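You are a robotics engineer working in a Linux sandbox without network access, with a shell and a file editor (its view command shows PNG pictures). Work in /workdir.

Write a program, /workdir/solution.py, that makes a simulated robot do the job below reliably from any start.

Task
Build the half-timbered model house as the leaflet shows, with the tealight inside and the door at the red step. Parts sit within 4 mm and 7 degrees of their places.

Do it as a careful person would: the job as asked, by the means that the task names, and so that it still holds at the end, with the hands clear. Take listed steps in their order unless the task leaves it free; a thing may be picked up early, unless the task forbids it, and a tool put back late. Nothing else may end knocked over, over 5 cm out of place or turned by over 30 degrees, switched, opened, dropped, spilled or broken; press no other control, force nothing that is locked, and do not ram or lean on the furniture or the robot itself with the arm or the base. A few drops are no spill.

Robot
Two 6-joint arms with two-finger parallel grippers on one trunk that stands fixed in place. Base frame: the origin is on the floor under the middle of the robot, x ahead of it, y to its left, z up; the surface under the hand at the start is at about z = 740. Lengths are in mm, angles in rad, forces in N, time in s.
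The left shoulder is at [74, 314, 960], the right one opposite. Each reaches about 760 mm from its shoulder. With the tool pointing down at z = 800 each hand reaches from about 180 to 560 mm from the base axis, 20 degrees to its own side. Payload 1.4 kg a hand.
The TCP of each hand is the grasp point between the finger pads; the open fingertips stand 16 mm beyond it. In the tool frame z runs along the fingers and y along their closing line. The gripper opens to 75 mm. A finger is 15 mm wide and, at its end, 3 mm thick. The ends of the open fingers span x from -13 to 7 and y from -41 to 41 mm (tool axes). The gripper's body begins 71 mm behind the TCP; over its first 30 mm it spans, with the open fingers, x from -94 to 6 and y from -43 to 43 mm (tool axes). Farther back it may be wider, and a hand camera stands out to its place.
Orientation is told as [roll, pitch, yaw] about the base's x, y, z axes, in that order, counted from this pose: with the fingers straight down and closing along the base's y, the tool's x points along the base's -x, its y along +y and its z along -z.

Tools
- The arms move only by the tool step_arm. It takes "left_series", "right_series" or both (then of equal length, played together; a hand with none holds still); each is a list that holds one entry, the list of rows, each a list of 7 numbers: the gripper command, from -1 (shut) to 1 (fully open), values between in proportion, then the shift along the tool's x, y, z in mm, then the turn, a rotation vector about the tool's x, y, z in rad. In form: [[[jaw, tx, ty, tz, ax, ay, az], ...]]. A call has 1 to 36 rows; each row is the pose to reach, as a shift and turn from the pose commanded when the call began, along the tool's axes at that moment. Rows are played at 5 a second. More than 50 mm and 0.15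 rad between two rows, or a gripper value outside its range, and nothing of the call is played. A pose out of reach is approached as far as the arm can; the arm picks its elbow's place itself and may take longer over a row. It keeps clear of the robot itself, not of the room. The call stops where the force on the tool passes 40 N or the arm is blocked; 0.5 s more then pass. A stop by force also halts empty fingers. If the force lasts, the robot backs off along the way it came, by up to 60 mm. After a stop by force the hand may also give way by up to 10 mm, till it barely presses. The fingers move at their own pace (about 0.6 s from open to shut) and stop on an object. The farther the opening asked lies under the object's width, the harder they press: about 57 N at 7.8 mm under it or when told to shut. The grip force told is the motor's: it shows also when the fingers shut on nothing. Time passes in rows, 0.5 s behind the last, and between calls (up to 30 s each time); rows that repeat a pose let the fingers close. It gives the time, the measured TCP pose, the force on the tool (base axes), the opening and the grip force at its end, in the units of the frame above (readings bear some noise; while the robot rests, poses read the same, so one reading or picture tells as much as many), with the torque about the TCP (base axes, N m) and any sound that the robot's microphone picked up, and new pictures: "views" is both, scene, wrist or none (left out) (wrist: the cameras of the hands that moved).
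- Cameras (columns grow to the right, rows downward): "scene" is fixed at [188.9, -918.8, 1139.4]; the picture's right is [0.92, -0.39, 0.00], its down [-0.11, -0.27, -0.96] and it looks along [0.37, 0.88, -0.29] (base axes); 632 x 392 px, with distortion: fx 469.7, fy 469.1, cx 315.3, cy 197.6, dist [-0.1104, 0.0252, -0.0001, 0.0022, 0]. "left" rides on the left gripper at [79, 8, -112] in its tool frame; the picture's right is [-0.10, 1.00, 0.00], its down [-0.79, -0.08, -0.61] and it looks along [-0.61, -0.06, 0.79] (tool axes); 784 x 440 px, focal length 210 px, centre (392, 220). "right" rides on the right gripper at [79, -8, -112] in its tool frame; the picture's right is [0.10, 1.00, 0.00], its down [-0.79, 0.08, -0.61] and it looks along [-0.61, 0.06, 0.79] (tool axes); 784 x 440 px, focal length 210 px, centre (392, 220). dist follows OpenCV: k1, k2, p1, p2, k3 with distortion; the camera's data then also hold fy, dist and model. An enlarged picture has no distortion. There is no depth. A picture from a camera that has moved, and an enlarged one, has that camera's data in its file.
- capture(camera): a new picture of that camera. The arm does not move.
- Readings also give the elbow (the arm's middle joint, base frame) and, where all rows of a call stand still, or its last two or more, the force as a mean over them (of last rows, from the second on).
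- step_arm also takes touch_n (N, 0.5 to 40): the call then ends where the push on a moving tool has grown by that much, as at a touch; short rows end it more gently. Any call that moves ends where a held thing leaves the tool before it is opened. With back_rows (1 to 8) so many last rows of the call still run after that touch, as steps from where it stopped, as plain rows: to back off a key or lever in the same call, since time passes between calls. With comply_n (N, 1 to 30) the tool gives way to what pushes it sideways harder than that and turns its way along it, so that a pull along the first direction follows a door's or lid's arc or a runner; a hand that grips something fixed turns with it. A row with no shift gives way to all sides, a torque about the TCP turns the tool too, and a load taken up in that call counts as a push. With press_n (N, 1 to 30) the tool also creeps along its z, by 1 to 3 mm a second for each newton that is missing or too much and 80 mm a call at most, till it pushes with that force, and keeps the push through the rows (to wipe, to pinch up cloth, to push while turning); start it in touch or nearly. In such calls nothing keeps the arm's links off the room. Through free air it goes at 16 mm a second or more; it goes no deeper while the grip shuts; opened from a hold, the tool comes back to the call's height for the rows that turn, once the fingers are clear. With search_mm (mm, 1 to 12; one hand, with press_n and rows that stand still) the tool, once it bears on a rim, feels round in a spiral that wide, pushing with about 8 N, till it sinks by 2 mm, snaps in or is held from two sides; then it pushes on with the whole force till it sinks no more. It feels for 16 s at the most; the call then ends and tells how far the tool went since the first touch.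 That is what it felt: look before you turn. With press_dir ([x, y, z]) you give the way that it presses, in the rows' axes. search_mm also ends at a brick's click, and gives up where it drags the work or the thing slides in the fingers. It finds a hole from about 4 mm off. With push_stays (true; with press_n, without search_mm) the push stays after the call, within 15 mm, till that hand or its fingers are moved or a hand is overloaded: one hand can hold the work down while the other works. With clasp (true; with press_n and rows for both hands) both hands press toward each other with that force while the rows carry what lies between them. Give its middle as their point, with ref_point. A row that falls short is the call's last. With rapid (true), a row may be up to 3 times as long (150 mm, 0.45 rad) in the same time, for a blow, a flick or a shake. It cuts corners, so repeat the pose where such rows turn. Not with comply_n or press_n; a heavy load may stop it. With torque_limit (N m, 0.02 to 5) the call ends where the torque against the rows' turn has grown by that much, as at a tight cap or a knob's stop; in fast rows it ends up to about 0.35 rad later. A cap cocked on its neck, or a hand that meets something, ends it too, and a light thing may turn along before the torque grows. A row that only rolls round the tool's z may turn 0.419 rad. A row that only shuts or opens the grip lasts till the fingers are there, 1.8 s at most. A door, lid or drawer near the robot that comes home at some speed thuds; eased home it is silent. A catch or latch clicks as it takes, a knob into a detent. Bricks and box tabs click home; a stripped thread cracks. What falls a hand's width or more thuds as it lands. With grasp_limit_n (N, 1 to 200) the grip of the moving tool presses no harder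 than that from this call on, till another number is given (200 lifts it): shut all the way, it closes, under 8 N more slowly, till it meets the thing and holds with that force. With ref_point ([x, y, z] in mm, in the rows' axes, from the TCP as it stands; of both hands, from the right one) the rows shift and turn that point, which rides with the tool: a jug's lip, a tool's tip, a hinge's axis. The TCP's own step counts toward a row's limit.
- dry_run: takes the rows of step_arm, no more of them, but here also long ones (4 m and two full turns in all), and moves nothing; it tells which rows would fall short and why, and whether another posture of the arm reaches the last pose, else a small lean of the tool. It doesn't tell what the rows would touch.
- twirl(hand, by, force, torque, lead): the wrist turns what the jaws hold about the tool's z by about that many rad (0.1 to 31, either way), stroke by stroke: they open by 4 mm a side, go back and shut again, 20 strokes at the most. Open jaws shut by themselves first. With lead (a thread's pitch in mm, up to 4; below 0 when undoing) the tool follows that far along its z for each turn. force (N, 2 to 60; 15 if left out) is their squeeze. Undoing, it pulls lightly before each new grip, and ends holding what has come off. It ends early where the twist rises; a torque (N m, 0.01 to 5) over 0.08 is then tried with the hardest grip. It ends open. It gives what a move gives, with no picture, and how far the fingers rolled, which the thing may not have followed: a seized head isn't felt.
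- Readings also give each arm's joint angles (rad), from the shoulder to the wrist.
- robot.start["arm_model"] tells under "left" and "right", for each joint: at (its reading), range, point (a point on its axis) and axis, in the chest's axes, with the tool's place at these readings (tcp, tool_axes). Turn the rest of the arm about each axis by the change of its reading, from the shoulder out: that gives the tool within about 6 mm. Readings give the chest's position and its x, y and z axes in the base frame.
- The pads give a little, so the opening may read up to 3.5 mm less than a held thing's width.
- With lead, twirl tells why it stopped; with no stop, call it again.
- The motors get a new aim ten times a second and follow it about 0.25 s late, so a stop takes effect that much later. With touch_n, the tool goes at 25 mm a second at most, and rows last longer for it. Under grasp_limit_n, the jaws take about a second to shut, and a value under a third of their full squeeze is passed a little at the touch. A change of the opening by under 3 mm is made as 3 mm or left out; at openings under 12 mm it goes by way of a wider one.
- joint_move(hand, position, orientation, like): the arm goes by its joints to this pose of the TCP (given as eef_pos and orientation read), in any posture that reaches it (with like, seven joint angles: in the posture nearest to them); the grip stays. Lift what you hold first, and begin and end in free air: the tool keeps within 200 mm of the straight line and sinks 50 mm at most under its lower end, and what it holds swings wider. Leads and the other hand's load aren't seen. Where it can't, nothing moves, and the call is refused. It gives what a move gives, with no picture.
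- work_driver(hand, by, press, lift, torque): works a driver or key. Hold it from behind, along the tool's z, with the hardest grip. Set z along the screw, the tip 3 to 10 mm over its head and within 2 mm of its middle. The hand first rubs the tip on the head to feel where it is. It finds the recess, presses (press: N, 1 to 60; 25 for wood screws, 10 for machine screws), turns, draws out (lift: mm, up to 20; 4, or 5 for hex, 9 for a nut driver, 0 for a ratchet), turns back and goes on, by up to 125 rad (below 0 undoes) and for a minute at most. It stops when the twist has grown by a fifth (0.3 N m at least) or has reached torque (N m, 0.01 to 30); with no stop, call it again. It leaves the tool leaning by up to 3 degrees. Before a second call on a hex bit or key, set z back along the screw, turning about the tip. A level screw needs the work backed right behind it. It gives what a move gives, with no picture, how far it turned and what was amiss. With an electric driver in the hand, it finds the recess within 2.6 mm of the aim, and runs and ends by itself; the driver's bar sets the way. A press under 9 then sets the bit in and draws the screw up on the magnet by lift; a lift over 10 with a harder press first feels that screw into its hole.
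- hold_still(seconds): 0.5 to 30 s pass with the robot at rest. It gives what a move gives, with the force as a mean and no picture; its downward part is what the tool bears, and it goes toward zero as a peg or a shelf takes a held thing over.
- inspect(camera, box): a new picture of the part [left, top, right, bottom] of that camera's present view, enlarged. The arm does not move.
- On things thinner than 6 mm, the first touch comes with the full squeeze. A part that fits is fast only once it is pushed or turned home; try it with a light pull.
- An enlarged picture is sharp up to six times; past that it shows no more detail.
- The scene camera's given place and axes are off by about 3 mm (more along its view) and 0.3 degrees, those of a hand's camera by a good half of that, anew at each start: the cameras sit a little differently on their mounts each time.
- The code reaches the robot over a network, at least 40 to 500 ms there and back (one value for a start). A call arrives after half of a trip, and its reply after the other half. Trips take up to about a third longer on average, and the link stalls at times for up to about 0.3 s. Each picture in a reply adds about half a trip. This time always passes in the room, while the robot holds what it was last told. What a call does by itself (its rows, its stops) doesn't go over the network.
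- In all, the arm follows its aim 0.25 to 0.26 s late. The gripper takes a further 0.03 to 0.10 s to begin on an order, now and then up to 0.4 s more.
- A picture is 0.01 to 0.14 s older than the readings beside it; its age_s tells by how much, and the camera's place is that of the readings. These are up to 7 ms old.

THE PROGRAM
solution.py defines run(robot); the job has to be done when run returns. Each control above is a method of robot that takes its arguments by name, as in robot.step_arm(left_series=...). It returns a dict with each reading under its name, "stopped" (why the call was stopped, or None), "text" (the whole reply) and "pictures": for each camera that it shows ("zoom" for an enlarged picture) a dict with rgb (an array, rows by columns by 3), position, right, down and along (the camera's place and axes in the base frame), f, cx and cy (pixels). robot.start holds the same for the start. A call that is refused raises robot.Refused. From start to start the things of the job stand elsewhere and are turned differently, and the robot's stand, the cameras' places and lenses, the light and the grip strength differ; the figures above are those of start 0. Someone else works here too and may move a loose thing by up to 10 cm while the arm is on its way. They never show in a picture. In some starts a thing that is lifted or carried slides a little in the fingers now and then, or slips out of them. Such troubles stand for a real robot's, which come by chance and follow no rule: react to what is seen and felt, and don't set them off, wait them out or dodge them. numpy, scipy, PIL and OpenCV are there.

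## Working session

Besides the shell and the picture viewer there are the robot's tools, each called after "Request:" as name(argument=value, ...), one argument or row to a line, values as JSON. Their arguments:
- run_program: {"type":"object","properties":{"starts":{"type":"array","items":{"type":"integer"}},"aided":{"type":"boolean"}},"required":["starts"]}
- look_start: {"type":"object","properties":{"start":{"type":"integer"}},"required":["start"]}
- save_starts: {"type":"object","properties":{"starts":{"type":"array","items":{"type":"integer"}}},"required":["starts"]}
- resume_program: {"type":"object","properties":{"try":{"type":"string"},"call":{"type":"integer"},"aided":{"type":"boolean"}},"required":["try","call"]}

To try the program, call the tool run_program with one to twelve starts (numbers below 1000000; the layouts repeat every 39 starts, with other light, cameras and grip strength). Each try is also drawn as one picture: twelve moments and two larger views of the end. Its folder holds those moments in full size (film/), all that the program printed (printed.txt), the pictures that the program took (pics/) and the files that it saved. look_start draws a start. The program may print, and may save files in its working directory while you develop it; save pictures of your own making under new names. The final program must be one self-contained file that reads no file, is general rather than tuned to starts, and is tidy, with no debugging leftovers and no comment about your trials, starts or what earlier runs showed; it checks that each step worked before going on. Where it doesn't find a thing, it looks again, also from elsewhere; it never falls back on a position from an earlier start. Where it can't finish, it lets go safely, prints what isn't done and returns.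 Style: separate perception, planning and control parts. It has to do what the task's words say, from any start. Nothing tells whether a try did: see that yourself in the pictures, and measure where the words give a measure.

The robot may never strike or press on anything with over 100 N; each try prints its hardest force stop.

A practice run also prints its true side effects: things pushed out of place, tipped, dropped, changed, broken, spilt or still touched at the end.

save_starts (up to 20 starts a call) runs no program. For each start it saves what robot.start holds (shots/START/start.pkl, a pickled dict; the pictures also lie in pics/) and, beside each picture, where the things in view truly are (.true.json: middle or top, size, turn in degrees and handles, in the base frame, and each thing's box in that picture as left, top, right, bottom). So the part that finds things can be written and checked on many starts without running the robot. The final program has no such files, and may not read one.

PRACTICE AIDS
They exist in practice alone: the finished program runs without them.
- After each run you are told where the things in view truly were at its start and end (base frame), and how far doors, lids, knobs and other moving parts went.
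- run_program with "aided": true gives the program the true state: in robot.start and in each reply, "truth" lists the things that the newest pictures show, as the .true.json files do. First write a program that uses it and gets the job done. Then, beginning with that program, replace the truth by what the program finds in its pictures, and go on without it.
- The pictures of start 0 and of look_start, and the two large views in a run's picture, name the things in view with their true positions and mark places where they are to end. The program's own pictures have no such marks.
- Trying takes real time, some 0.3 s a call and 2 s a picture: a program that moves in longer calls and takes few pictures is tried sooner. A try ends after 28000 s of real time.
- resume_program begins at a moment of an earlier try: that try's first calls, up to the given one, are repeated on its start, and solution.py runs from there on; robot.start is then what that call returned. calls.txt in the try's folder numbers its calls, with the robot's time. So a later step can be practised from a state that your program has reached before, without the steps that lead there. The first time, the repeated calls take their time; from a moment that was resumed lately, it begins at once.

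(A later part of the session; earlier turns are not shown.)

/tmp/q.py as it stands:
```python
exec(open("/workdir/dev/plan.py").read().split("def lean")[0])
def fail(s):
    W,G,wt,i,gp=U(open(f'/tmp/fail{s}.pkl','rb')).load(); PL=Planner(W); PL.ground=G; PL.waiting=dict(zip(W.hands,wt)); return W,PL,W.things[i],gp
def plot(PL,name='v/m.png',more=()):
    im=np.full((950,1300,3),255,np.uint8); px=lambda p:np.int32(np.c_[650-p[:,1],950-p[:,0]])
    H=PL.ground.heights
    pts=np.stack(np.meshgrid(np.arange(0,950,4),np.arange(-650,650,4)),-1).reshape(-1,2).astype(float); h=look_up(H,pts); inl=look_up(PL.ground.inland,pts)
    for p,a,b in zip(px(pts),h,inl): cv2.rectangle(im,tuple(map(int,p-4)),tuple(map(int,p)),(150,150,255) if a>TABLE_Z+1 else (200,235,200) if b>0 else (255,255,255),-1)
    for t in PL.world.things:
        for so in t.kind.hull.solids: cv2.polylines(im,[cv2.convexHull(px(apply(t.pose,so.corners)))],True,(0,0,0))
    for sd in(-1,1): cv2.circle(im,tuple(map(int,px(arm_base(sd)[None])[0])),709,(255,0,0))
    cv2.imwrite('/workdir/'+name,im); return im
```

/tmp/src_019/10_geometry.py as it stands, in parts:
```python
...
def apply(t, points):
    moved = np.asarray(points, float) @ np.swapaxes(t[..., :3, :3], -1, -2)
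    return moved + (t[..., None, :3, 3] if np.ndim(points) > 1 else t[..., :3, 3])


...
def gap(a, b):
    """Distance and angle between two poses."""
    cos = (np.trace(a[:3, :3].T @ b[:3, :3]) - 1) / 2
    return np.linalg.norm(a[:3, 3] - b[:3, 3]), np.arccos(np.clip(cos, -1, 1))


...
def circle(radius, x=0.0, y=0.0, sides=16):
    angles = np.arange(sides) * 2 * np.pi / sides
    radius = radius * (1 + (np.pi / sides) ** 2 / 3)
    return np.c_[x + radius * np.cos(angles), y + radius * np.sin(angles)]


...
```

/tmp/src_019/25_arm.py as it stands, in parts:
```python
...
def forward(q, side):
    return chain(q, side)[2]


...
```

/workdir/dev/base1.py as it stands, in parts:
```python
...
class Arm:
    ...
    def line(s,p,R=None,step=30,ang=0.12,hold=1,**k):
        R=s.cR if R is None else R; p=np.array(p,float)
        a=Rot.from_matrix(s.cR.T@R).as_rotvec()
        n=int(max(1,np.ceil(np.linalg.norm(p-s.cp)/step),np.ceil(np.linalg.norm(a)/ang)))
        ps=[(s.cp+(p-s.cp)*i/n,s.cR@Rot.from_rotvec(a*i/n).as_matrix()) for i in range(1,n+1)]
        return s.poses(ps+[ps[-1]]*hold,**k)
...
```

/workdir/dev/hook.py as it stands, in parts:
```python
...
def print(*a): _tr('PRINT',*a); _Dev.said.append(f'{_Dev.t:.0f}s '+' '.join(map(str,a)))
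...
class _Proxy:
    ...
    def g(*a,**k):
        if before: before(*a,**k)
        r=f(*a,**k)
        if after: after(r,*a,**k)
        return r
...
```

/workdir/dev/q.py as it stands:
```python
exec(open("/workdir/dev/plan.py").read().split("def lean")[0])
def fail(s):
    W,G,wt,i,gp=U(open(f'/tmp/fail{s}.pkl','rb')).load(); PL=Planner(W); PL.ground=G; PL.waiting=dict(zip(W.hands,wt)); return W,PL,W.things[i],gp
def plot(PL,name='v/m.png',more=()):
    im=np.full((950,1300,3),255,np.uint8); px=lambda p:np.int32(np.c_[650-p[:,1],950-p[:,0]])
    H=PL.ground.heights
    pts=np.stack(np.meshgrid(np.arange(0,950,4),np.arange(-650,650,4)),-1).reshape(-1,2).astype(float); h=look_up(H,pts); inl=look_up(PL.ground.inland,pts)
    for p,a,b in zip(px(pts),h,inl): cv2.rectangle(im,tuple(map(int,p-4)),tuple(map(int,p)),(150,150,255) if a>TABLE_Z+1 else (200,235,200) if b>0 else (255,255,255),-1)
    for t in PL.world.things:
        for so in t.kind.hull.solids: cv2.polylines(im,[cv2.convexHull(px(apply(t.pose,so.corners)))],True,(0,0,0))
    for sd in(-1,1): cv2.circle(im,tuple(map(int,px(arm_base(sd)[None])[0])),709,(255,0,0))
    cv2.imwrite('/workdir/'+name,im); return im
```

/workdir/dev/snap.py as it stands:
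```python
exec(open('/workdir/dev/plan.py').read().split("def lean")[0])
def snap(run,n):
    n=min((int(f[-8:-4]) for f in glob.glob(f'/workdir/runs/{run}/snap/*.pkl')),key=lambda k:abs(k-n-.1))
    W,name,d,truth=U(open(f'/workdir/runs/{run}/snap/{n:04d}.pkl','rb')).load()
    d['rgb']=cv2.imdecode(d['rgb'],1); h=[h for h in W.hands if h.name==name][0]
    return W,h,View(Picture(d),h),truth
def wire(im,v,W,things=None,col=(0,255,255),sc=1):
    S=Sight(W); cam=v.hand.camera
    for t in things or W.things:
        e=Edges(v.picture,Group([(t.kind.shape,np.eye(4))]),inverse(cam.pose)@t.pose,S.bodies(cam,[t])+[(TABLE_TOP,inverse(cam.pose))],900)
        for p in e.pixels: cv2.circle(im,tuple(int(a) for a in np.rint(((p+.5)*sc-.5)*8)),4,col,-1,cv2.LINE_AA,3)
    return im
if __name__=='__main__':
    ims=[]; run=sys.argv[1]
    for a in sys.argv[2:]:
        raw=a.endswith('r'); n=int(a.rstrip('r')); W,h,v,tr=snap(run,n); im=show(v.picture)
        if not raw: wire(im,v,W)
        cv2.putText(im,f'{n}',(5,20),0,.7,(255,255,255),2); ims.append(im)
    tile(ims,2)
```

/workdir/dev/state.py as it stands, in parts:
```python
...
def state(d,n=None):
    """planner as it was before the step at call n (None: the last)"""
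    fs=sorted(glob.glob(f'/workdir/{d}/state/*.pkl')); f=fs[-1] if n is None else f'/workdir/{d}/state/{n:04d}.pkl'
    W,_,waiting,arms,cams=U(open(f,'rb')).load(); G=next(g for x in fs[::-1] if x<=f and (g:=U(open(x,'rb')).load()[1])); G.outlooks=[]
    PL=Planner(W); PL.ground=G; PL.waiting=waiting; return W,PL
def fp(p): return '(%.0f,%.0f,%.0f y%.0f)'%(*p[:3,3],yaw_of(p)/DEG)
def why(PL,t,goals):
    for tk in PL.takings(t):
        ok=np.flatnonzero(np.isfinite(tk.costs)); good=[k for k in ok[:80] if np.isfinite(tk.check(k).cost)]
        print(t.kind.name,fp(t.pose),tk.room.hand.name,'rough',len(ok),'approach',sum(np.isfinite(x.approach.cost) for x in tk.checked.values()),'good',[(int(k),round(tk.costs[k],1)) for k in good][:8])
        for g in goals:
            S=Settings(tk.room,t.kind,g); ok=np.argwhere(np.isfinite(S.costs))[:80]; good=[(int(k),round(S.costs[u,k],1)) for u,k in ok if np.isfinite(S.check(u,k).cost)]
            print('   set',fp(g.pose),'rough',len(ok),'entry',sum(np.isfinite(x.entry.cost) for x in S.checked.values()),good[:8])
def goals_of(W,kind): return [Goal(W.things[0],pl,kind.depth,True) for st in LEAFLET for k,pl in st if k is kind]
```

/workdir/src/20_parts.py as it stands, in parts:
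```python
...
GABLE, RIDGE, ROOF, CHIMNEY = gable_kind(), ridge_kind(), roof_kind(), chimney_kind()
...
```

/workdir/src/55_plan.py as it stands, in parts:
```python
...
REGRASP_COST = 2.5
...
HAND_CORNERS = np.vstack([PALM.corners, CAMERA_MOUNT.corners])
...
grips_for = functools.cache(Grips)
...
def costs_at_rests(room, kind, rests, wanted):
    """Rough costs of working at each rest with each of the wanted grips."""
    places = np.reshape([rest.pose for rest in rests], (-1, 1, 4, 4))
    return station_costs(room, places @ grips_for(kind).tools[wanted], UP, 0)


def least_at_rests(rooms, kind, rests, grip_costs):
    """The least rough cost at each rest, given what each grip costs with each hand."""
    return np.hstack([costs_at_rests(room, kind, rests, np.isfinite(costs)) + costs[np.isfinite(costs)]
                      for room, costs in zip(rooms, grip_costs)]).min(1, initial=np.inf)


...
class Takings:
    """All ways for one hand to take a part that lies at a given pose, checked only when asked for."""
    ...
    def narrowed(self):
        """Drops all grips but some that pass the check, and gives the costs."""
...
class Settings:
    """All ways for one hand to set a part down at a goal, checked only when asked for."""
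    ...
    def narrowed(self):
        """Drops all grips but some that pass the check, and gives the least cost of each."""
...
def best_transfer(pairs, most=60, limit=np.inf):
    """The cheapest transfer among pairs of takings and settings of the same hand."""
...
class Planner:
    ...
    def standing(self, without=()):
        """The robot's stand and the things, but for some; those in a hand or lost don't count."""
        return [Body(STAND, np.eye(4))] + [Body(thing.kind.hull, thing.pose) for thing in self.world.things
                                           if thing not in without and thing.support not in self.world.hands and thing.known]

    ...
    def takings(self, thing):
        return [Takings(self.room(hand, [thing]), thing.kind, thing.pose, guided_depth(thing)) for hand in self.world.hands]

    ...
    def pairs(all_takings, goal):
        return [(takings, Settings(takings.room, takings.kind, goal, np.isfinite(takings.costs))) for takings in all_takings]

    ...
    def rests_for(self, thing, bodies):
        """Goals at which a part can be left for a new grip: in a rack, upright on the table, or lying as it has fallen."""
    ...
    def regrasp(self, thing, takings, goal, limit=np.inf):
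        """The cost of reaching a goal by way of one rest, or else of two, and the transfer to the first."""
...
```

```bash
cd /workdir && cat > /tmp/t7.py <<'EOF'
exec(open('/workdir/dev/state.py').read())
W,PL=state('runs/019_start59',714)
t=[t for t in W.things if t.kind is ROOF and not t.built][0]
goals=[g for g in goals_of(W,ROOF) if not any(o.built and o.kind is ROOF and gap(o.seat.place,g.place)[0]<1 for o in W.things)]
why(PL,t,goals)
print({h.name:(np.round(PL.waiting[h],2), fp(forward(PL.waiting[h],h.side))) for h in W.hands})
gr=grips_for(ROOF); print(len(gr.tools)); print(ROOF.holds)
EOF
python /tmp/t7.py | tail -n 30; cat src/20_parts.py
```

```text
roof half (628,400,745 y-98) left rough 27 approach 16 good [(12, np.float64(6.5)), (54, np.float64(6.9)), (55, np.float64(7.0)), (56, np.float64(7.2)), (66, np.float64(4.5)), (68, np.float64(1.2)), (69, np.float64(1.1)), (70, np.float64(0.8))]
   set (409,55,900 y107) rough 15 entry 15 [(0, np.float64(0.2)), (1, np.float64(0.1)), (2, np.float64(0.1)), (42, np.float64(0.2)), (43, np.float64(0.1)), (44, np.float64(0.1)), (45, np.float64(0.2)), (46, np.float64(0.6))]
roof half (628,400,745 y-98) right rough 0 approach 0 good []
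   set (409,55,900 y107) rough 3 entry 3 [(0, np.float64(0.2)), (42, np.float64(0.2)), (84, np.float64(0.2))]
{'left': (array([-0.47, -0.  ,  1.78,  1.26,  0.74, -0.86]), '(340,328,1019 y-91)'), 'right': (array([-0.25,  0.13,  1.8 ,  1.1 ,  0.78, -0.41]), '(363,-268,984 y128)')}
126
[((0, -4.7, 16.5), 0, 26.2, 0.0), ((0, -4.7, 19), 0, 26.2, 0.4), ((0, -4.7, 21), 0, 26.2, 1.0)]
# ======================================================================
# The kit: what each part looks like, where it can be held, where it goes
# ======================================================================

COLOURS = {
    "unknown": (0, 0, 0), "hand": (30, 30, 30), "table": (70, 86, 64), "wood": (150, 115, 76),
    "stone": (82, 77, 71), "red": (108, 40, 31), "brass": (110, 78, 20), "dark": (14, 11, 9),
    "timber": (52, 37, 29), "plaster": (135, 130, 118), "brick": (104, 62, 45),
    "green": (40, 80, 55), "blue": (38, 67, 117), "yellow": (157, 137, 71), "wax": (135, 129, 111),
}
(UNKNOWN, HAND, TABLE, WOOD, STONE, RED, BRASS, DARK, TIMBER, PLASTER, BRICK, GREEN, BLUE,
 YELLOW, WAX) = range(len(COLOURS))

TABLE_Z = 740.0
BOARD_Z = 24.0
FRAME_Z = BOARD_Z + 78.0
GABLE_Z = FRAME_Z + 15.0
RIDGE_Z = GABLE_Z + 66.0
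CHIMNEY_Z = RIDGE_Z + 22.0
SOCKETS = [(x, y) for x in (-75, 0, 75) for y in (-45, 45)]
ROOT_HALF = np.sqrt(0.5)
MAKESHIFT = 3.1


class Kind:
    """A kind of thing.

    A hold is a pad point, the closing direction, the width and a cost; from MAKESHIFT on, it only does
    for moving the thing about the table. A shove is the point where a fingertip goes, the way that it
    pushes, the height of the wall that it meets, and how high up that wall it may touch. The falls
    are the turns by which the thing can come to lie on a side.
    """

    def __init__(self, name, solids, hull=None, turns=1, holds=(), depth=0.0, stand=0.0, weight=0.2, shoves=(), falls=()):
        self.name, self.weight, self.shoves, self.falls = name, weight, shoves, falls
        self.shape = Shape(solids, round_about_z=turns > 4)
        self.hull = self.shape if hull is None else Shape(hull)
        self.turns = [flat_pose(0, 0, 0, 2 * np.pi * k / turns) for k in range(turns)]
        self.holds = holds
        self.depth = depth  # how far it is guided, along its own z, on the way into its place
        self.stand = stand  # height of its origin over the table when it stands upright
        self.slender = bool(falls) and self.hull.high[2] > 60
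        self.leanings = [rot_exp(rot_log(falls[0]) * share) for share in (0.28, 0.5, 0.84) if self.slender]

    def lying(self, turn, floor):
        """Its pose when it lies turned like this on a floor, with its middle over the origin."""
        return pose(np.r_[-(turn @ self.shape.middle)[:2], floor - (self.hull.corners @ turn[2]).min()], turn)


def bar(a, b, width):
    """The outline of a strip between two points."""
    a, b = np.array(a, float), np.array(b, float)
    side = unit(np.array([a[1] - b[1], b[0] - a[0]])) * width / 2
    return [a - side, b - side, b + side, a + side]


def shoves_around(half_x, half_y, along_x, along_y, floor, wall, highest=np.inf, askew=(0.0,)):
    """Shoves against the four walls of a rectangle."""
    return [(point, heading + turn, wall, highest) for turn in askew for s in (-1, 1) for point, heading in
            [((x, s * half_y, floor), -s * np.pi / 2) for x in along_x]
            + [((s * half_x, y, floor), (s + 1) * np.pi / 2) for y in along_y]]


def side_falls(count):
    return [rot_y(np.pi / 2) @ rot_z(k * np.pi / 2) for k in range(count)]


def shallow_holds(z, aside, width, cost):
    """Holds near each face of a square upright, for the fingertips alone."""
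    return [((-s * aside * np.sin(angle), s * aside * np.cos(angle), z), angle, width, cost)
            for angle in (0, np.pi / 2) for s in (-1, 1)]


def plinth_kind():
    hull = [block(-104.5, 104.5, -74.6, 74.6, 0, 12, STONE), block(-88, 88, -58, 58, 12, BOARD_Z, WOOD),
            block(-59.8, -15.2, -72.8, -58, 12, 20.5, RED)]
    outer, inner = circle(22.8, sides=14), circle(20, sides=14)
    ring = [prism([outer[k - 1], outer[k], inner[k], inner[k - 1]], BOARD_Z, 27.3, BRASS) for k in range(14)]
    holes = [block(x - 6.45, x + 6.45, y - 6.45, y + 6.45, BOARD_Z - 0.3, BOARD_Z + 0.02, DARK)
             for x, y in SOCKETS]
    shoves = [(point, *rest) for point, *rest in shoves_around(88, 58, (-73, -40, 0, 40, 73), (-43, 0, 43), 12, 12, askew=(-0.2, 0.2))
              if not (point[1] == -58 and -70 < point[0] < -5)]
    return Kind("plinth", hull + ring + holes, hull + [prism(circle(23.1, sides=8), BOARD_Z, 28, BRASS)],
                weight=12.0, shoves=shoves)


def tealight_kind():
    body = prism(circle(19, sides=32), 0, 18.2, WAX)
    flame = [taper(circle(2.9, sides=10), circle(3.9, sides=10), 18.2, 22.5, BRASS),
             taper(circle(3.9, sides=10), circle(1.1, sides=10), 22.5, 32.5, BRASS)]
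    hull = [prism(circle(18.8, sides=12), 0, 18.2, WAX), block(-3.5, 3.5, -3.5, 3.5, 18.2, 33, BRASS)]
    holds = [((0, 0, z), angle, 38, cost) for angle in np.arange(12) * np.pi / 12
             for z, cost in ((16.0, 0.0), (19.0, 0.6))]
    shoves = [((-19 * np.cos(angle), -19 * np.sin(angle), 9), angle, 9, 9) for angle in np.arange(24) * np.pi / 12]
    return Kind("tealight", [body] + flame, hull, 12, holds, 3.0, shoves=shoves, falls=side_falls(1))


def post_kind(name, peg, corner):
    if corner:
        body = [(-10, 6, -10, 6), (6, 10, -10, -3.6), (-10, -3.6, 6, 10), (3.6, 10, 3.6, 10)]
    else:
        body = [(-6, 6, -3.6, 3.6), (-10, 10, 3.6, 10), (-10, 10, -10, -3.6)]
    tenon = block(-5.8, 5.8, -5.8, 5.8, -11, 0, TIMBER)
    top = 78 + peg
    solids = [block(*sides, 0, 78, TIMBER) for sides in body] + [
        tenon, prism(circle(3.9, sides=12), 78, top - 2, WOOD),
        taper(circle(3.9, sides=12), circle(2.7, sides=12), top - 2, top, WOOD)]
    hull = [block(-10, 10, -10, 10, 0, 78, TIMBER), tenon, prism(circle(4, sides=6), 78, top, WOOD)]
    holds = [((0, 0, z), angle, 20, cost) for angle in (0, np.pi / 2) for z, cost in ((60, 0.0), (68, 0.2))]
    holds += shallow_holds(60, 5, 20, 1.5)
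    return Kind(name, solids, hull, 1 if corner else 2, holds, 11.0, 11.0, falls=side_falls(4 if corner else 2))


def panel_kind(name, half, ground, prints):
    solids = [block(-half, half, -2.98, 2.98, 0, 77, WOOD), block(0.02 - half, half - 0.02, -3, 3, 0.02, 76.98, ground)]
    solids += [prism(outline, -3.01 - 0.01 * k, 3.01 + 0.01 * k, colour, 1)
               for k, (outline, colour) in enumerate(prints)]
    holds = [((x, 0, z), np.pi / 2, 6, abs(x) / 40 + cost) for x in (0, -8, 8, -15, 15)
             for z, cost in ((62, 0.0), (69, 0.4))]
    holds += [((0, y, z), 0, 2 * half, MAKESHIFT) for y in (-8.5, 8.5) for z in (44, 64) if 2 * half < 65]
    return Kind(name, solids, [block(-half, half, -3, 3, 0, 77, ground)], 2, holds, 78.0, falls=[rot_x(np.pi / 2)])


def braces(half):
    return [(bar((-half * side, 2.5), (half * side, 74.5), 6.8), TIMBER) for side in (-1, 1)]


def frame_kind():
    beams = [block(-85, 85, 35, 55, 0, 14.8, TIMBER), block(-85, 85, -55, -35, 0, 14.8, TIMBER)]
    beams += [block(x - 10, x + 10, -35, 35, 0, 14.8, TIMBER) for x in (-75, 0, 75)]
    holes = [prism(circle(4.75, x, y, 12), 14.5, 14.82, DARK) for x, y in SOCKETS]
    holds = [((0, y, z), 0, 20, abs(y) / 20 + cost) for y in (0, -12, 12) for z, cost in ((11.5, 0.0), (14.5, 0.6))]
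    shoves = shoves_around(85, 55, (-65, 0, 65), (-35, 35), 2, 13) + shoves_around(-65, -35, (-37, 37), (0,), 2, 13)
    return Kind("timber frame", beams + holes, beams, 2, holds, 25.0, weight=1.1, shoves=shoves)


def gable_kind():
    beam = block(-10, 10, -80, 80, 0, 12, TIMBER)
    wall = prism([(-70, 12), (70, 12), (16, 66), (-16, 66)], -4, 4, PLASTER, 0)
    extras, prints = [], [rectangle(-3.6, 3.6, 12, 65.98), rectangle(-40, 40, 34, 39.8)]
    for s in (-1, 1):
        extras.append(prism([(7.7 * s, 66), (16 * s, 66), (7.7 * s, 74.1)], -4, 4, TIMBER, 0))
        extras.append(prism([(70.7 * s, 12), (80 * s, 12), (76.3 * s, 17.6)], -6, 6, TIMBER, 0))
        prints.append([(60.3 * s, 12), (69.9 * s, 12), (15.9 * s, 65.98), (6.3 * s, 65.98)])
    prints = [prism(outline, -4.02, 4.02, TIMBER, 0) for outline in prints]
    holds = [((0, y, z), 0, 8, cost) for y, z, cost in ((0, 50, 0.0), (0, 58, 0.3), (-20, 48, 0.9), (20, 48, 0.9))]
    shoves = shoves_around(10, 80, (0,), (-74, 74), 2, 16, 9)
    return Kind("gable", [beam, wall] + extras + prints, [beam, wall] + extras, 2, holds, 10.0, weight=0.7, shoves=shoves)


def ridge_kind():
    hull = [block(-100, 100, -6.9, 6.9, 0, 22, TIMBER),
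            taper(rectangle(-69, 69, -6.8, 6.8), rectangle(-70.4, 70.4, -6.8, 6.8), -6, 0, TIMBER),
            block(-3.8, 3.8, -3.8, 3.8, 22, 31.7, WOOD)]
    holds = [((0, 0, z), np.pi / 2, 13.8, cost) for z, cost in ((12, 0.0), (17, 0.3))]
    holds += [((x, 0, 15), np.pi / 2, 13.8, 1.6) for x in (-30, 30)]
    holds += [((x, 0, 17), np.pi / 2, 13.8, 2.6) for x in (-50, 50)]
    holds += [((0, 0, z), 0, 7.6, MAKESHIFT) for z in (32, 34.5)]
    shoves = shoves_around(0, 6.9, (-60, -30, 30, 60), (), -4, 26, 6) + shoves_around(100, 6.9, (-88, 88), (0,), 2, 20, 12)
    return Kind("ridge beam", hull, hull, 2, holds, 8.1, 6.0, 0.5, shoves)


def roof_kind():
    def at(x, up, back=0.0):
        """A point of the dormer, up its front and back from it."""
        return x, -25.6 + ROOT_HALF * (up + back), 6 + ROOT_HALF * (up - back)

    def pane(half, low, high, proud, colour):
        outline = rectangle(-half, half, low, high)
        return Solid([at(*p, -proud) for p in outline], [at(*p, 0.2) for p in outline], colour)

    front = [(-13.1, 29.5), (13.1, 29.5), (0, 41.6)]
    hull = [block(-100, 100, -42.95, 42.95, 0, 6, RED),
            prism([at(0, 0)[1:], at(0, 29.5)[1:], at(0, 29.5, 29.5)[1:]], -13.1, 13.1, PLASTER, 0),
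            Solid([at(*p, 0.05) for p in front], [at(*p, p[1]) for p in front], RED)]
    hull += [block(x - 4, x + 4, -26, 26, -5, 0, WOOD) for x in (-65.5, 65.5)]
    prints = [Solid([at(*p) for p in front], [at(*p, 0.05) for p in front], PLASTER),
              pane(7.8, 7.7, 27.4, 0.02, TIMBER), pane(6.0, 9.5, 25.6, 0.04, YELLOW)]
    holds = [((0, -4.7, z), 0, 26.2, cost) for z, cost in ((16.5, 0.0), (19, 0.4), (21, 1.0))]
    shoves = shoves_around(100, 43, (-85, -45, 45, 85), (-28, 0, 28), -2, 8, askew=(-0.2, 0.2))
    return Kind("roof half", hull + prints, hull, 1, holds, 7.5, 5.0, 0.9, shoves)


def chimney_kind():
    solids = [block(-11.8, 11.8, -11.8, 11.8, 0, 34.5, BRICK), block(-13.7, 13.7, -13.7, 13.7, 34.5, 37.5, STONE)]
    holds = [((0, 0, z), angle, 27.4, cost) for angle in (0, np.pi / 2) for z, cost in ((31, 0.0), (36, 0.3))]
    return Kind("chimney", solids, solids, 4, holds + shallow_holds(37, 9, 27.4, 1.0), 9.7, weight=0.1,
                shoves=shoves_around(12, 12, (-4, 4), (-4, 4), 6, 31, 6), falls=side_falls(1))


PLINTH, TEALIGHT, FRAME = plinth_kind(), tealight_kind(), frame_kind()
GABLE, RIDGE, ROOF, CHIMNEY = gable_kind(), ridge_kind(), roof_kind(), chimney_kind()
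CORNER_POST, WALL_POST = post_kind("corner post", 25, True), post_kind("wall post", 13, False)
PLASTER_PANEL = panel_kind("plaster panel", 30.9, PLASTER,
                           braces(28.5) + [(rectangle(-30.85, 30.85, 35.4, 41.6), TIMBER)])
BRICK_PANEL = panel_kind("brick panel", 38.45, BRICK, braces(36))
DOOR_PANEL = panel_kind("door panel", 30.9, PLASTER,
                        [(rectangle(-21, 21, 0.1, 66.7), TIMBER), (rectangle(-18, 18, 0.1, 63.4), GREEN)])
WINDOW_PANEL = panel_kind("window panel", 30.9, PLASTER,
                          [(rectangle(-24.7, 24.7, 25.5, 64), BLUE), (rectangle(-12.5, 12.5, 28.5, 61.5), YELLOW),
                           (rectangle(-30.85, 30.85, 20.5, 25.5), TIMBER)])
POST_RACK = Kind("post rack", [block(-75, 75, -48, 48, 0, 16.7, WOOD)])
PANEL_RACK = Kind("panel rack", [block(-100, 100, -61, 61, 0, 16.7, WOOD)])
RACK_DEPTH = 13.0
BOARD_TOPS = {POST_RACK: 16.7, PANEL_RACK: 16.7, PLINTH: BOARD_Z}
LOPSIDED = (PLINTH, ROOF, POST_RACK)  # these look nearly the same when turned half round
TABLE_TOP = Shape([block(-3000, 3000, -3000, 3000, TABLE_Z - 30, TABLE_Z, TABLE)])

RACKED = {
    POST_RACK: [(kind, flat_pose(x, y, 17, yaw * DEG)) for kind, x, y, yaw in (
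        (CORNER_POST, -52, 26, 0), (CORNER_POST, 0, 26, -90), (CORNER_POST, 52, 26, 0),
        (CORNER_POST, -52, -26, -90), (WALL_POST, 0, -26, 0), (WALL_POST, 52, -26, -90))],
    PANEL_RACK: [(kind, pose((x, y, 4))) for kind, x, y in (
        (DOOR_PANEL, -54, -46), (WINDOW_PANEL, 54, -46), (PLASTER_PANEL, -54, 0),
        (PLASTER_PANEL, 54, 0), (BRICK_PANEL, -54, 46), (BRICK_PANEL, 54, 46))],
}


def roof_seat(yaw):
    """A roof half lies on the gables' slopes with its eave against their stops."""
    eave = pose((0, -70.3, GABLE_Z + 11.7), rot_x(45 * DEG))
    return flat_pose(0, 0, 0, yaw) @ eave @ pose((0, 42.95, 0))


# The parts that a part rests on, and the points on them that decide where it goes.
CARRIERS = {
    GABLE: (FRAME, [(x, y, 15) for x, y in SOCKETS]),
    RIDGE: (GABLE, [(0, 0, 66)]),
    ROOF: (GABLE, [(0, 0, 45)]),
    CHIMNEY: (RIDGE, [(-4, 0, 28), (4, 0, 28)]),
}
PEG_TOPS = (103.0, 91.0)  # a panel passes these on its way down to the grooves
ENTRY_SHIFTS = {ROOF: (0.0, 2.2)}  # where the way in lies beside the place itself
SIDE_PLAY = {ROOF: 2.7}  # farther aside than this, a runner rides on a gable

# The leaflet's steps: the parts of each, with their places on the plinth.
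LEAFLET = [
    [(TEALIGHT, pose((0, 0, BOARD_Z)))],
    [(CORNER_POST, flat_pose(x, y, BOARD_Z, yaw * DEG))
     for x, y, yaw in ((-75, -45, 0), (75, -45, 90), (75, 45, 180), (-75, 45, -90))],
    [(WALL_POST, pose((0, y, BOARD_Z))) for y in (-45, 45)],
    [(PLASTER_PANEL, pose((x, 45, BOARD_Z))) for x in (-37.5, 37.5)],
    [(BRICK_PANEL, flat_pose(x, 0, BOARD_Z, 90 * DEG)) for x in (-75, 75)],
    [(WINDOW_PANEL, pose((37.5, -45, BOARD_Z))), (DOOR_PANEL, pose((-37.5, -45, BOARD_Z)))],
    [(FRAME, pose((0, 0, FRAME_Z)))],
    [(GABLE, pose((x, 0, GABLE_Z))) for x in (-75, 75)],
    [(RIDGE, pose((0, 0, RIDGE_Z)))],
    [(ROOF, roof_seat(yaw)) for yaw in (0, np.pi)],
    [(CHIMNEY, pose((0, 0, CHIMNEY_Z)))],
]
```

```bash
cd /workdir && cat >> /tmp/t7.py <<'EOF'
kind=ROOF; takings=PL.takings(t); goal=goals[0]
rests=PL.rests_for(t,PL.standing([t])); grips=grips_for(kind); rooms=[e.room for e in takings]
finals=[Settings(room,kind,goal) for room in rooms]
tn=[e.narrowed() for e in takings]; fn=[e.narrowed()+grips.costs for e in finals]
print([np.flatnonzero(np.isfinite(x)) for x in tn],[np.flatnonzero(np.isfinite(x)) for x in fn])
there=least_at_rests(rooms,kind,rests,tn); onward=least_at_rests(rooms,kind,rests,fn)
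print(len(rests),np.isfinite(there).sum(),np.isfinite(onward).sum(),np.isfinite(there+onward).sum())
for k in np.argsort(there+onward)[:10]:
    second=[(Takings(e.room,kind,rests[k].pose,0,False),e) for e in finals]
    print(fp(rests[k].pose),there[k],onward[k],best_transfer(PL.pairs(takings,rests[k]),12).cost,best_transfer(second,20).cost)
for k in np.argsort(onward)[:10]:
    second=[(Takings(e.room,kind,rests[k].pose,0,False),e) for e in finals]
    print('on',fp(rests[k].pose),there[k],onward[k],best_transfer(second,20).cost)
print(apply(grips.tools[[0,1,2,3,4,5,6,42,43,44,45,46,47,48,84,85,86,87,88,89]],HAND_CORNERS)[...,2].min(1)+5)
for i in range(3): print(PL.regrasp(t,PL.takings(t),goal)[0])
exec(open('dev/q.py').read().split("def fail")[1].split("\n",2)[2]); plot(PL)
EOF
python /tmp/t7.py | tail -n 32; cat src/25_arm.py src/50_room.py
```

```text
   set (409,55,900 y107) rough 15 entry 15 [(0, np.float64(0.2)), (1, np.float64(0.1)), (2, np.float64(0.1)), (42, np.float64(0.2)), (43, np.float64(0.1)), (44, np.float64(0.1)), (45, np.float64(0.2)), (46, np.float64(0.6))]
roof half (628,400,745 y-98) right rough 0 approach 0 good []
   set (409,55,900 y107) rough 3 entry 3 [(0, np.float64(0.2)), (42, np.float64(0.2)), (84, np.float64(0.2))]
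{'left': (array([-0.47, -0.  ,  1.78,  1.26,  0.74, -0.86]), '(340,328,1019 y-91)'), 'right': (array([-0.25,  0.13,  1.8 ,  1.1 ,  0.78, -0.41]), '(363,-268,984 y128)')}
126
[((0, -4.7, 16.5), 0, 26.2, 0.0), ((0, -4.7, 19), 0, 26.2, 0.4), ((0, -4.7, 21), 0, 26.2, 1.0)]
[array([ 12,  54,  55,  66,  68,  69,  70, 108, 109, 110, 111, 112]), array([], dtype=int64)] [array([ 0,  1,  2, 42, 43, 44, 45, 46, 85, 86, 87, 88]), array([ 0, 42, 84])]
2500 37 27 0
(518,-285,745 y-12) inf inf inf inf
(629,-578,745 y25) inf inf inf inf
(508,-144,745 y-173) inf inf inf inf
(544,-138,745 y-173) inf inf inf inf
(497,-201,745 y70) inf inf inf inf
(645,-338,745 y-88) inf inf inf inf
(368,-434,745 y17) inf inf inf inf
(598,-334,745 y-22) inf inf inf inf
(402,-374,745 y-161) inf inf inf inf
(490,-250,745 y-7) inf inf inf inf
on (689,308,745 y101) inf 1.6955982573916863 2.321213640228773
on (677,386,745 y79) inf 1.7250421013934476 2.316112040426015
on (697,356,745 y76) inf 1.7259623041912886 1.9630290718244243
on (697,325,745 y73) inf 1.7285565995422398 1.9651805448359554
on (648,401,745 y68) inf 1.799841587325384 2.4254569701624704
on (626,399,745 y96) inf 1.8394832336863778 3.5599018037523855
on (626,392,745 y94) inf 1.8401678773958008 3.55915862954945
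on (661,392,745 y93) inf 1.8411247205248433 inf
on (652,365,745 y103) inf 1.8426282323469845 3.536060948374942
on (694,289,745 y99) inf 1.8475395845690912 3.3684560699277206
[-35.36 -22.76  -9.83   3.33  16.64  29.99  43.26 -32.86 -20.26  -7.33   5.83  19.14  32.49  45.76 -30.86 -18.26  -5.33   7.83  21.14  34.49]
inf
inf
inf
# ======================================================================
# The robot: kinematics and bodies. Side is +1 for the right arm, -1 for the left
# ======================================================================

JOINT_LOW = np.array([-1.7, -0.9, 0.44, -1.52, 0.3, -2.04])
JOINT_HIGH = np.array([1.7, 1.9, 2.7, 1.52, 2.84, 2.04])
UPPER_ARM, FOREARM, ELBOW_SET, WRIST, WRIST_SKEW = 264.0, 245.0, 60.0, 73.5, 0.0058
TCP = np.array([44.0, 0.0, 166.8])
FINGERS_DOWN = np.diag([-1.0, 1.0, -1.0])
PAD = 8.0  # from the TCP to the middle of the part of the fingers that grips
FULL_OPENING = 75.0


def arm_base(side):
    return np.array([60.0, -300.0 * side, 960.0])


def chain(q, side):
    """A point on each joint's axis, the axes, and the tool's pose."""
    turn = rot_z(side * q[..., 0])
    points, axes = [arm_base(side) + 0 * turn[..., 0]], [side * turn[..., 2]]
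    point = points[0] + 20 * turn[..., 0]
    for angle, link in ((q[..., 1], (0, 0, UPPER_ARM)), (q[..., 2], (-ELBOW_SET, 0, FOREARM)),
                        (q[..., 3] + WRIST_SKEW, (0, 0, WRIST))):
        points.append(point)
        axes.append(turn[..., 1])
        turn = turn @ rot_y(angle)
        point = point + turn @ link
    axes.append(side * turn[..., 0])
    turn = turn @ rot_x(side * (q[..., 4] - np.pi / 2))
    axes.append(side * turn[..., 2])
    turn = turn @ rot_z(side * q[..., 5])
    return np.stack(points + [point, point], -2), np.stack(axes, -2), pose(point + turn @ TCP, turn)


def forward(q, side):
    return chain(q, side)[2]


def tool_jacobian(q, side):
    """Speed and spin of the TCP for each joint, in the base's axes."""
    points, axes, tool = chain(q, side)
    return np.vstack([np.cross(axes, tool[:3, 3] - points).T, axes.T])


def joints_for(tools, side):
    """Joint angles for tool poses; a pose out of reach gets a straight elbow."""
    turn = tools[..., :3, :3]
    centre = tools[..., :3, 3] - turn @ TCP - arm_base(side)
    swing = np.arctan2(centre[..., 1], centre[..., 0])
    cos, sin = np.cos(swing)[..., None], np.sin(swing)[..., None]
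    outward = cos * turn[..., 0, :] + sin * turn[..., 1, :]
    across = cos * turn[..., 1, :] - sin * turn[..., 0, :]
    pitch = np.arctan2(outward[..., 2], turn[..., 2, 2]) % (2 * np.pi)
    cos, sin = np.cos(pitch), np.sin(pitch)
    first = cos[..., None] * outward - sin[..., None] * turn[..., 2, :]
    tilt = np.arcsin(np.clip(-across[..., 2], -1, 1))
    roll = np.arctan2(-first[..., 1], first[..., 0])
    out = np.hypot(centre[..., 0], centre[..., 1]) - 20 - WRIST * sin
    up = centre[..., 2] - WRIST * cos
    lower = np.hypot(FOREARM, ELBOW_SET)
    bend_cos = (out ** 2 + up ** 2 - UPPER_ARM ** 2 - lower ** 2) / (2 * UPPER_ARM * lower)
    bend = np.arccos(np.clip(bend_cos, -1, 1))
    shoulder = np.arctan2(out, up) - np.arctan2(lower * np.sin(bend), UPPER_ARM + lower * np.cos(bend))
    elbow = bend + np.arctan2(ELBOW_SET, FOREARM)
    return np.stack([side * swing, shoulder, elbow, pitch - shoulder - elbow - WRIST_SKEW,
                     side * tilt + np.pi / 2, side * roll], -1)


def joint_room(q):
    """How far the joints stay from the limits that they work well within (below 0: beyond)."""
    return np.minimum(q - JOINT_LOW, JOINT_HIGH - q).min(-1)


def finger_shape(sign, grow=0.0):
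    sections = [(16 + grow, -7, 7, 3), (0, -17, 7.5, 6.5), (-27, -41, 9, 13), (-48, -76, 10, 21), (-62, -96, 10, 25)]
    outlines = [rectangle(x0 - grow, x1 + grow, -sign * grow, sign * (thick + grow)) for _, x0, x1, thick in sections]
    return Shape([taper(outlines[k + 1], outlines[k], sections[k + 1][0], sections[k][0], HAND)
                  for k in range(len(sections) - 1)])


FINGERS = {sign: finger_shape(sign) for sign in (-1, 1)}
FINGER_SHADES = {sign: finger_shape(sign, 1.5) for sign in (-1, 1)}
PALM = Shape([block(-96, 10, -48, 48, -92, -62, HAND), prism(circle(30, -44, 0, 8), -167, -92, HAND),
              block(-92, -68, -25, 25, -122, -92, HAND)])
CAMERA_MOUNT = Shape([block(72, 102, -23, 23, -138, -106, HAND), block(-20, 72, -15, 15, -133, -117, HAND)])
LINK_BALL = Shape([prism(circle(45, sides=8), -45, 45, HAND)])
STAND = Shape([block(-100, 166, -435, 435, 795, 850, HAND)])


def hand_bodies(opening, fingers=FINGERS):
    """The hand's shapes with their poses in the tool's frame; the fingers come first."""
    return [(fingers[s], pose((0, s * opening / 2, 0))) for s in (-1, 1)] + [(PALM, np.eye(4)), (CAMERA_MOUNT, np.eye(4))]


def link_balls(points):
    """Centres of balls that cover the arm between its joints, from the shoulder to the wrist."""
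    shares = np.r_[np.arange(0, 2, 0.2), 2, 2.5, 3]
    return np.maximum(1 - np.abs(shares[:, None] - np.arange(4)), 0) @ points[..., 1:5, :]
# ======================================================================
# Planning: keeping clear of things
# ======================================================================

TRAVEL_GAP = 15.0
SPARE_GAP = 22.0  # on top of that, where it costs no long detour
LINK_GAP = 55.0
NEAR = 10.0  # clearances beyond this are all as good
PILLAR = Shape([prism(circle(65, sides=8), -110, 130, HAND)])
HAND_BERTH = Shape([block(-135, 140, -85, 85, -180, 55, HAND)])  # what each arm leaves to the other
LINK_BERTH = Shape([prism(circle(88, sides=8), -88, 88, HAND)])
JOINT_WEIGHTS = np.array([450.0, 450.0, 350.0, 250.0, 200.0, 150.0])  # mm of travel for one rad


def raise_to_top(heights, shape, place):
    """Raises a height map to the top of a shape."""
    for solid in shape.solids:
        corners = apply(place, solid.corners)
        (i0, j0), (i1, j1) = cells_of(corners.min(0) - CELL), cells_of(corners.max(0) + CELL) + 1
        normals = solid.planes[:, :3] @ place[:3, :3].T
        offsets = solid.planes[:, 3] + normals @ place[:3, 3] + 0.55 * CELL * np.hypot(*normals[:, :2].T)
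        rise = np.where(np.abs(normals[:, 2]) < 1e-6, 1e-6, normals[:, 2])
        levels = (offsets - MAP_POINTS[i0:i1, j0:j1] @ normals[:, :2].T) / rise
        top = levels[..., rise > 0].min(-1, initial=corners[:, 2].max())
        bottom = levels[..., rise < 0].max(-1, initial=corners[:, 2].min())
        heights[i0:i1, j0:j1] = np.maximum(heights[i0:i1, j0:j1], np.where(top >= bottom, top, 0))


def probe_depth(probing, probed, places):
    """How near the edges of one shape, at these poses in another's frame, come to that other."""
    points = apply(places, probing.probes).reshape(-1, 3)
    points = points[((points > probed.low - NEAR) & (points < probed.high + NEAR)).all(1)]
    return probed.depths(points).min() if len(points) else NEAR


def clearance(movers, tools, bodies, enough=0.0):
    """How near shapes that ride on the tool come to the bodies, over these poses of the tool; exact down to enough."""
    least = NEAR
    for shape, inner in movers:
        places = tools @ inner
        corners = apply(places, shape.corners)
        low, high = corners.min((0, 1)) - NEAR, corners.max((0, 1)) + NEAR
        for body in bodies:
            if (body.low < high).all() and (body.high > low).all():
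                within = body.back @ places
                least = min(least, probe_depth(shape, body.shape, within), probe_depth(body.shape, shape, inverse(within)))
                if least < enough:
                    return least
    return least


def cover_of(movers):
    return np.vstack([apply(inner, shape.cover) for shape, inner in movers])


class Body:
    """A shape that stands still."""

    def __init__(self, shape, place):
        self.shape, self.place, self.back = shape, place, inverse(place)
        corners = apply(place, shape.corners)
        self.low, self.high = corners.min(0), corners.max(0)


class Room:
    """What one arm has to keep clear of: exactly near things, and by height maps on the way."""

    def __init__(self, hand, floor, bodies, heights=None):
        self.hand, self.floor, self.bodies = hand, floor, bodies
        self.heights = floor.copy() if heights is None else heights
        for body in bodies if heights is None else ():
            raise_to_top(self.heights, body.shape, body.place)

    def including(self, body):
        heights = self.heights.copy()
        raise_to_top(heights, body.shape, body.place)
        return Room(self.hand, self.floor, self.bodies + [body], heights)

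    def hand_ceiling(self):
        heights = self.heights.copy()
        raise_to_top(heights, PILLAR, pose(arm_base(self.hand.side)))
        return cv2.dilate(heights, disc(TRAVEL_GAP)) + TRAVEL_GAP

    def link_ceiling(self):
        return cv2.dilate(self.heights, disc(LINK_GAP)) + LINK_GAP

    def link_headroom(self, points):
        balls = link_balls(points)
        return (balls[..., 2] - look_up(self.link_ceiling, balls)).min(-1)

    def headroom(self, q, cover):
        """How far the arm, and these points on its tool, stay above what travel has to clear."""
        points, _, tools = chain(q, self.hand.side)
        moved = apply(tools, cover)
        return np.minimum((moved[..., 2] - look_up(self.hand_ceiling, moved)).min(-1), self.link_headroom(points))

    def floor_clearance(self, movers, tools):
        moved = apply(tools, cover_of(movers))
        corners = apply(tools, np.vstack([apply(inner, shape.corners) for shape, inner in movers]))
        return min((moved[..., 2] - look_up(self.floor, moved)).min(), corners[..., 2].min() - TABLE_Z)

    def way_to_free_air(self, tool, guided, direction, cover, least):
        """Offsets that lead the tool by a guided shift, and then along a direction, into free air."""
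        first = np.linspace(0, 1, 2 + int(np.linalg.norm(guided) / 15))[:, None] * guided
        offsets = np.vstack([first, guided + np.arange(6, 220, 6)[:, None] * direction])
        q = joints_for(shifted(tool, offsets), self.hand.side)
        within = np.cumprod(joint_room(self.hand.reading_for(q)) > 0).sum()
        earliest = len(first) - 1 + int(np.ceil(least / 6))
        if within <= earliest:
            return None
        free = np.flatnonzero(self.headroom(q[earliest:within], cover) >= 0)
        if not len(free) or self.link_headroom(chain(q[0], self.hand.side)[0]) < -8:
            return None
        return offsets[:earliest + free[0] + 1], len(first) - 1

    def stopovers(self, start, goal, rng):
        """Postures through which a route may lead: some over each of its ends, and some at random."""
        side, nodes = self.hand.side, []
        for end in (start, goal):
            tool = forward(end, side)
            outward = unit((tool[:3, 3] - arm_base(side)) * (1, 1, 0))
            offsets = [UP * rise + outward * reach for rise in (40, 90, 150, 220) for reach in (0, -0.7 * rise, 0.5 * rise)]
            nodes += list(joints_for(shifted(tool, offsets), side)) + list(end - np.outer((0.12, 0.3, 0.5), np.eye(6)[1]))
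        shares = np.clip(rng.uniform(-0.4, 1.4, (120, 1)), 0, 1)
        jitter = rng.normal(size=(120, 6)) * [0.15, 0.2, 0.3, 0.3, 0.15, 0.2] + [0, -0.45, 0.1, 0.05, 0, 0]
        nodes = np.vstack([nodes, start + shares * (goal - start) + jitter * rng.uniform(0.4, 1.5, (120, 1))])
        return np.clip(nodes, JOINT_LOW + 0.1, JOINT_HIGH - 0.1)

    def route(self, start, goal, cover, rng):
        """Corners of a path in joint angles, and how deep it dips below the travel clearance."""
        ends = np.array([start, goal])
        allowance = np.minimum(self.headroom(ends, cover), 0)

        def dips(a, b):
            """How far a straight piece lies under the clearance that it needs, and under the one it should have."""
            for spacing in (45, 12):
                q = np.linspace(a, b, int(np.linalg.norm((b - a) * JOINT_WEIGHTS) / spacing) + 3)
                from_ends = np.linalg.norm((q[:, None] - ends) * JOINT_WEIGHTS, axis=2)
                wanted = [np.where(from_ends < 50, allowance, 0).min(1) - 1, np.minimum(0.2 * from_ends.min(1) - 6, SPARE_GAP)]
                lack = np.maximum(wanted - self.headroom(q, cover), 0).max(1)
                if lack[0] > 0:
                    break
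            return lack

        if dips(start, goal).max() < 3:
            return [start, goal], 0.0
        nodes = self.stopovers(start, goal, rng)
        nodes = np.vstack([ends, nodes[self.headroom(nodes, cover) > 8][:60]])
        lengths = np.linalg.norm((nodes[:, None] - nodes) * JOINT_WEIGHTS, axis=2) + 30
        known = {}
        while True:
            previous = dijkstra(lengths, indices=1, return_predecessors=True)[1]
            path = [0]
            while path[-1] != 1:
                path.append(previous[path[-1]])
            edges = [tuple(sorted(edge)) for edge in zip(path, path[1:])]
            fresh = [edge for edge in edges if edge not in known]
            if not fresh:
                return list(nodes[path]), max(known[edge][0] for edge in edges)
            for i, j in fresh:
                known[i, j] = dips(nodes[i], nodes[j])
                lengths[i, j] = lengths[j, i] = lengths[i, j] + known[i, j] @ (400, 8)
```

```bash
cd /workdir && cat > /tmp/t8.py <<'EOF'
exec(open('/workdir/dev/state.py').read())
exec(open('dev/q.py').read().split("def fail")[1].split("\n",2)[2])
W,PL=state('runs/019_start59',714)
t=[t for t in W.things if t.kind is ROOF and not t.built][0]
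goals=[g for g in goals_of(W,ROOF) if not any(o.built and o.kind is ROOF and gap(o.seat.place,g.place)[0]<1 for o in W.things)]
kind=ROOF; takings=PL.takings(t); goal=goals[0]
rests=PL.rests_for(t,PL.standing([t])); grips=grips_for(kind); rooms=[e.room for e in takings]
finals=[Settings(room,kind,goal) for room in rooms]
tn=[e.narrowed() for e in takings]; fn=[e.narrowed()+grips.costs for e in finals]
there=least_at_rests(rooms,kind,rests,tn); onward=least_at_rests(rooms,kind,rests,fn)
for nm in ('plain','usual'):
    t0=time.time(); sel=getattr(grips,nm)
    M=np.hstack([costs_at_rests(room, kind, rests, sel) + grips.costs[sel] / 2 for room in rooms]); on=onward
    for k in range(4):
        on=np.minimum(on,(M+(M+on[:,None]).min(0)).min(1)+REGRASP_COST); print(nm,k,np.isfinite(on).sum(),np.isfinite(on+there).sum(),(on+there).min(),time.time()-t0)
im=plot(PL)
for r,a,b in zip(rests,there,onward):
    p=r.pose; c=(int(650-p[1,3]),int(950-p[0,3])); d=(int(650-p[1,3]-15*p[1,1]),int(950-p[0,3]-15*p[0,1]))
    col=(0,0,255) if np.isfinite(a) else (255,0,0) if np.isfinite(b) else None
    if col: cv2.line(im,c,d,col); cv2.circle(im,c,2,col,-1)
    else: cv2.circle(im,c,1,(120,120,120),-1)
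cv2.imwrite('v/m.png',im)
EOF
python /tmp/t8.py | tail -n 32
```

```text
plain 0 28 0 inf 0.13585162162780762
plain 1 1736 2 9.36385870248115 0.13625478744506836
plain 2 1967 2 9.36385870248115 0.1366438865661621
plain 3 1967 2 9.36385870248115 0.13701319694519043
usual 0 28 0 inf 0.30520153045654297
usual 1 1745 2 9.36385870248115 0.3059110641479492
usual 2 2061 2 9.36385870248115 0.30660510063171387
usual 3 2061 2 9.36385870248115 0.30718994140625
```

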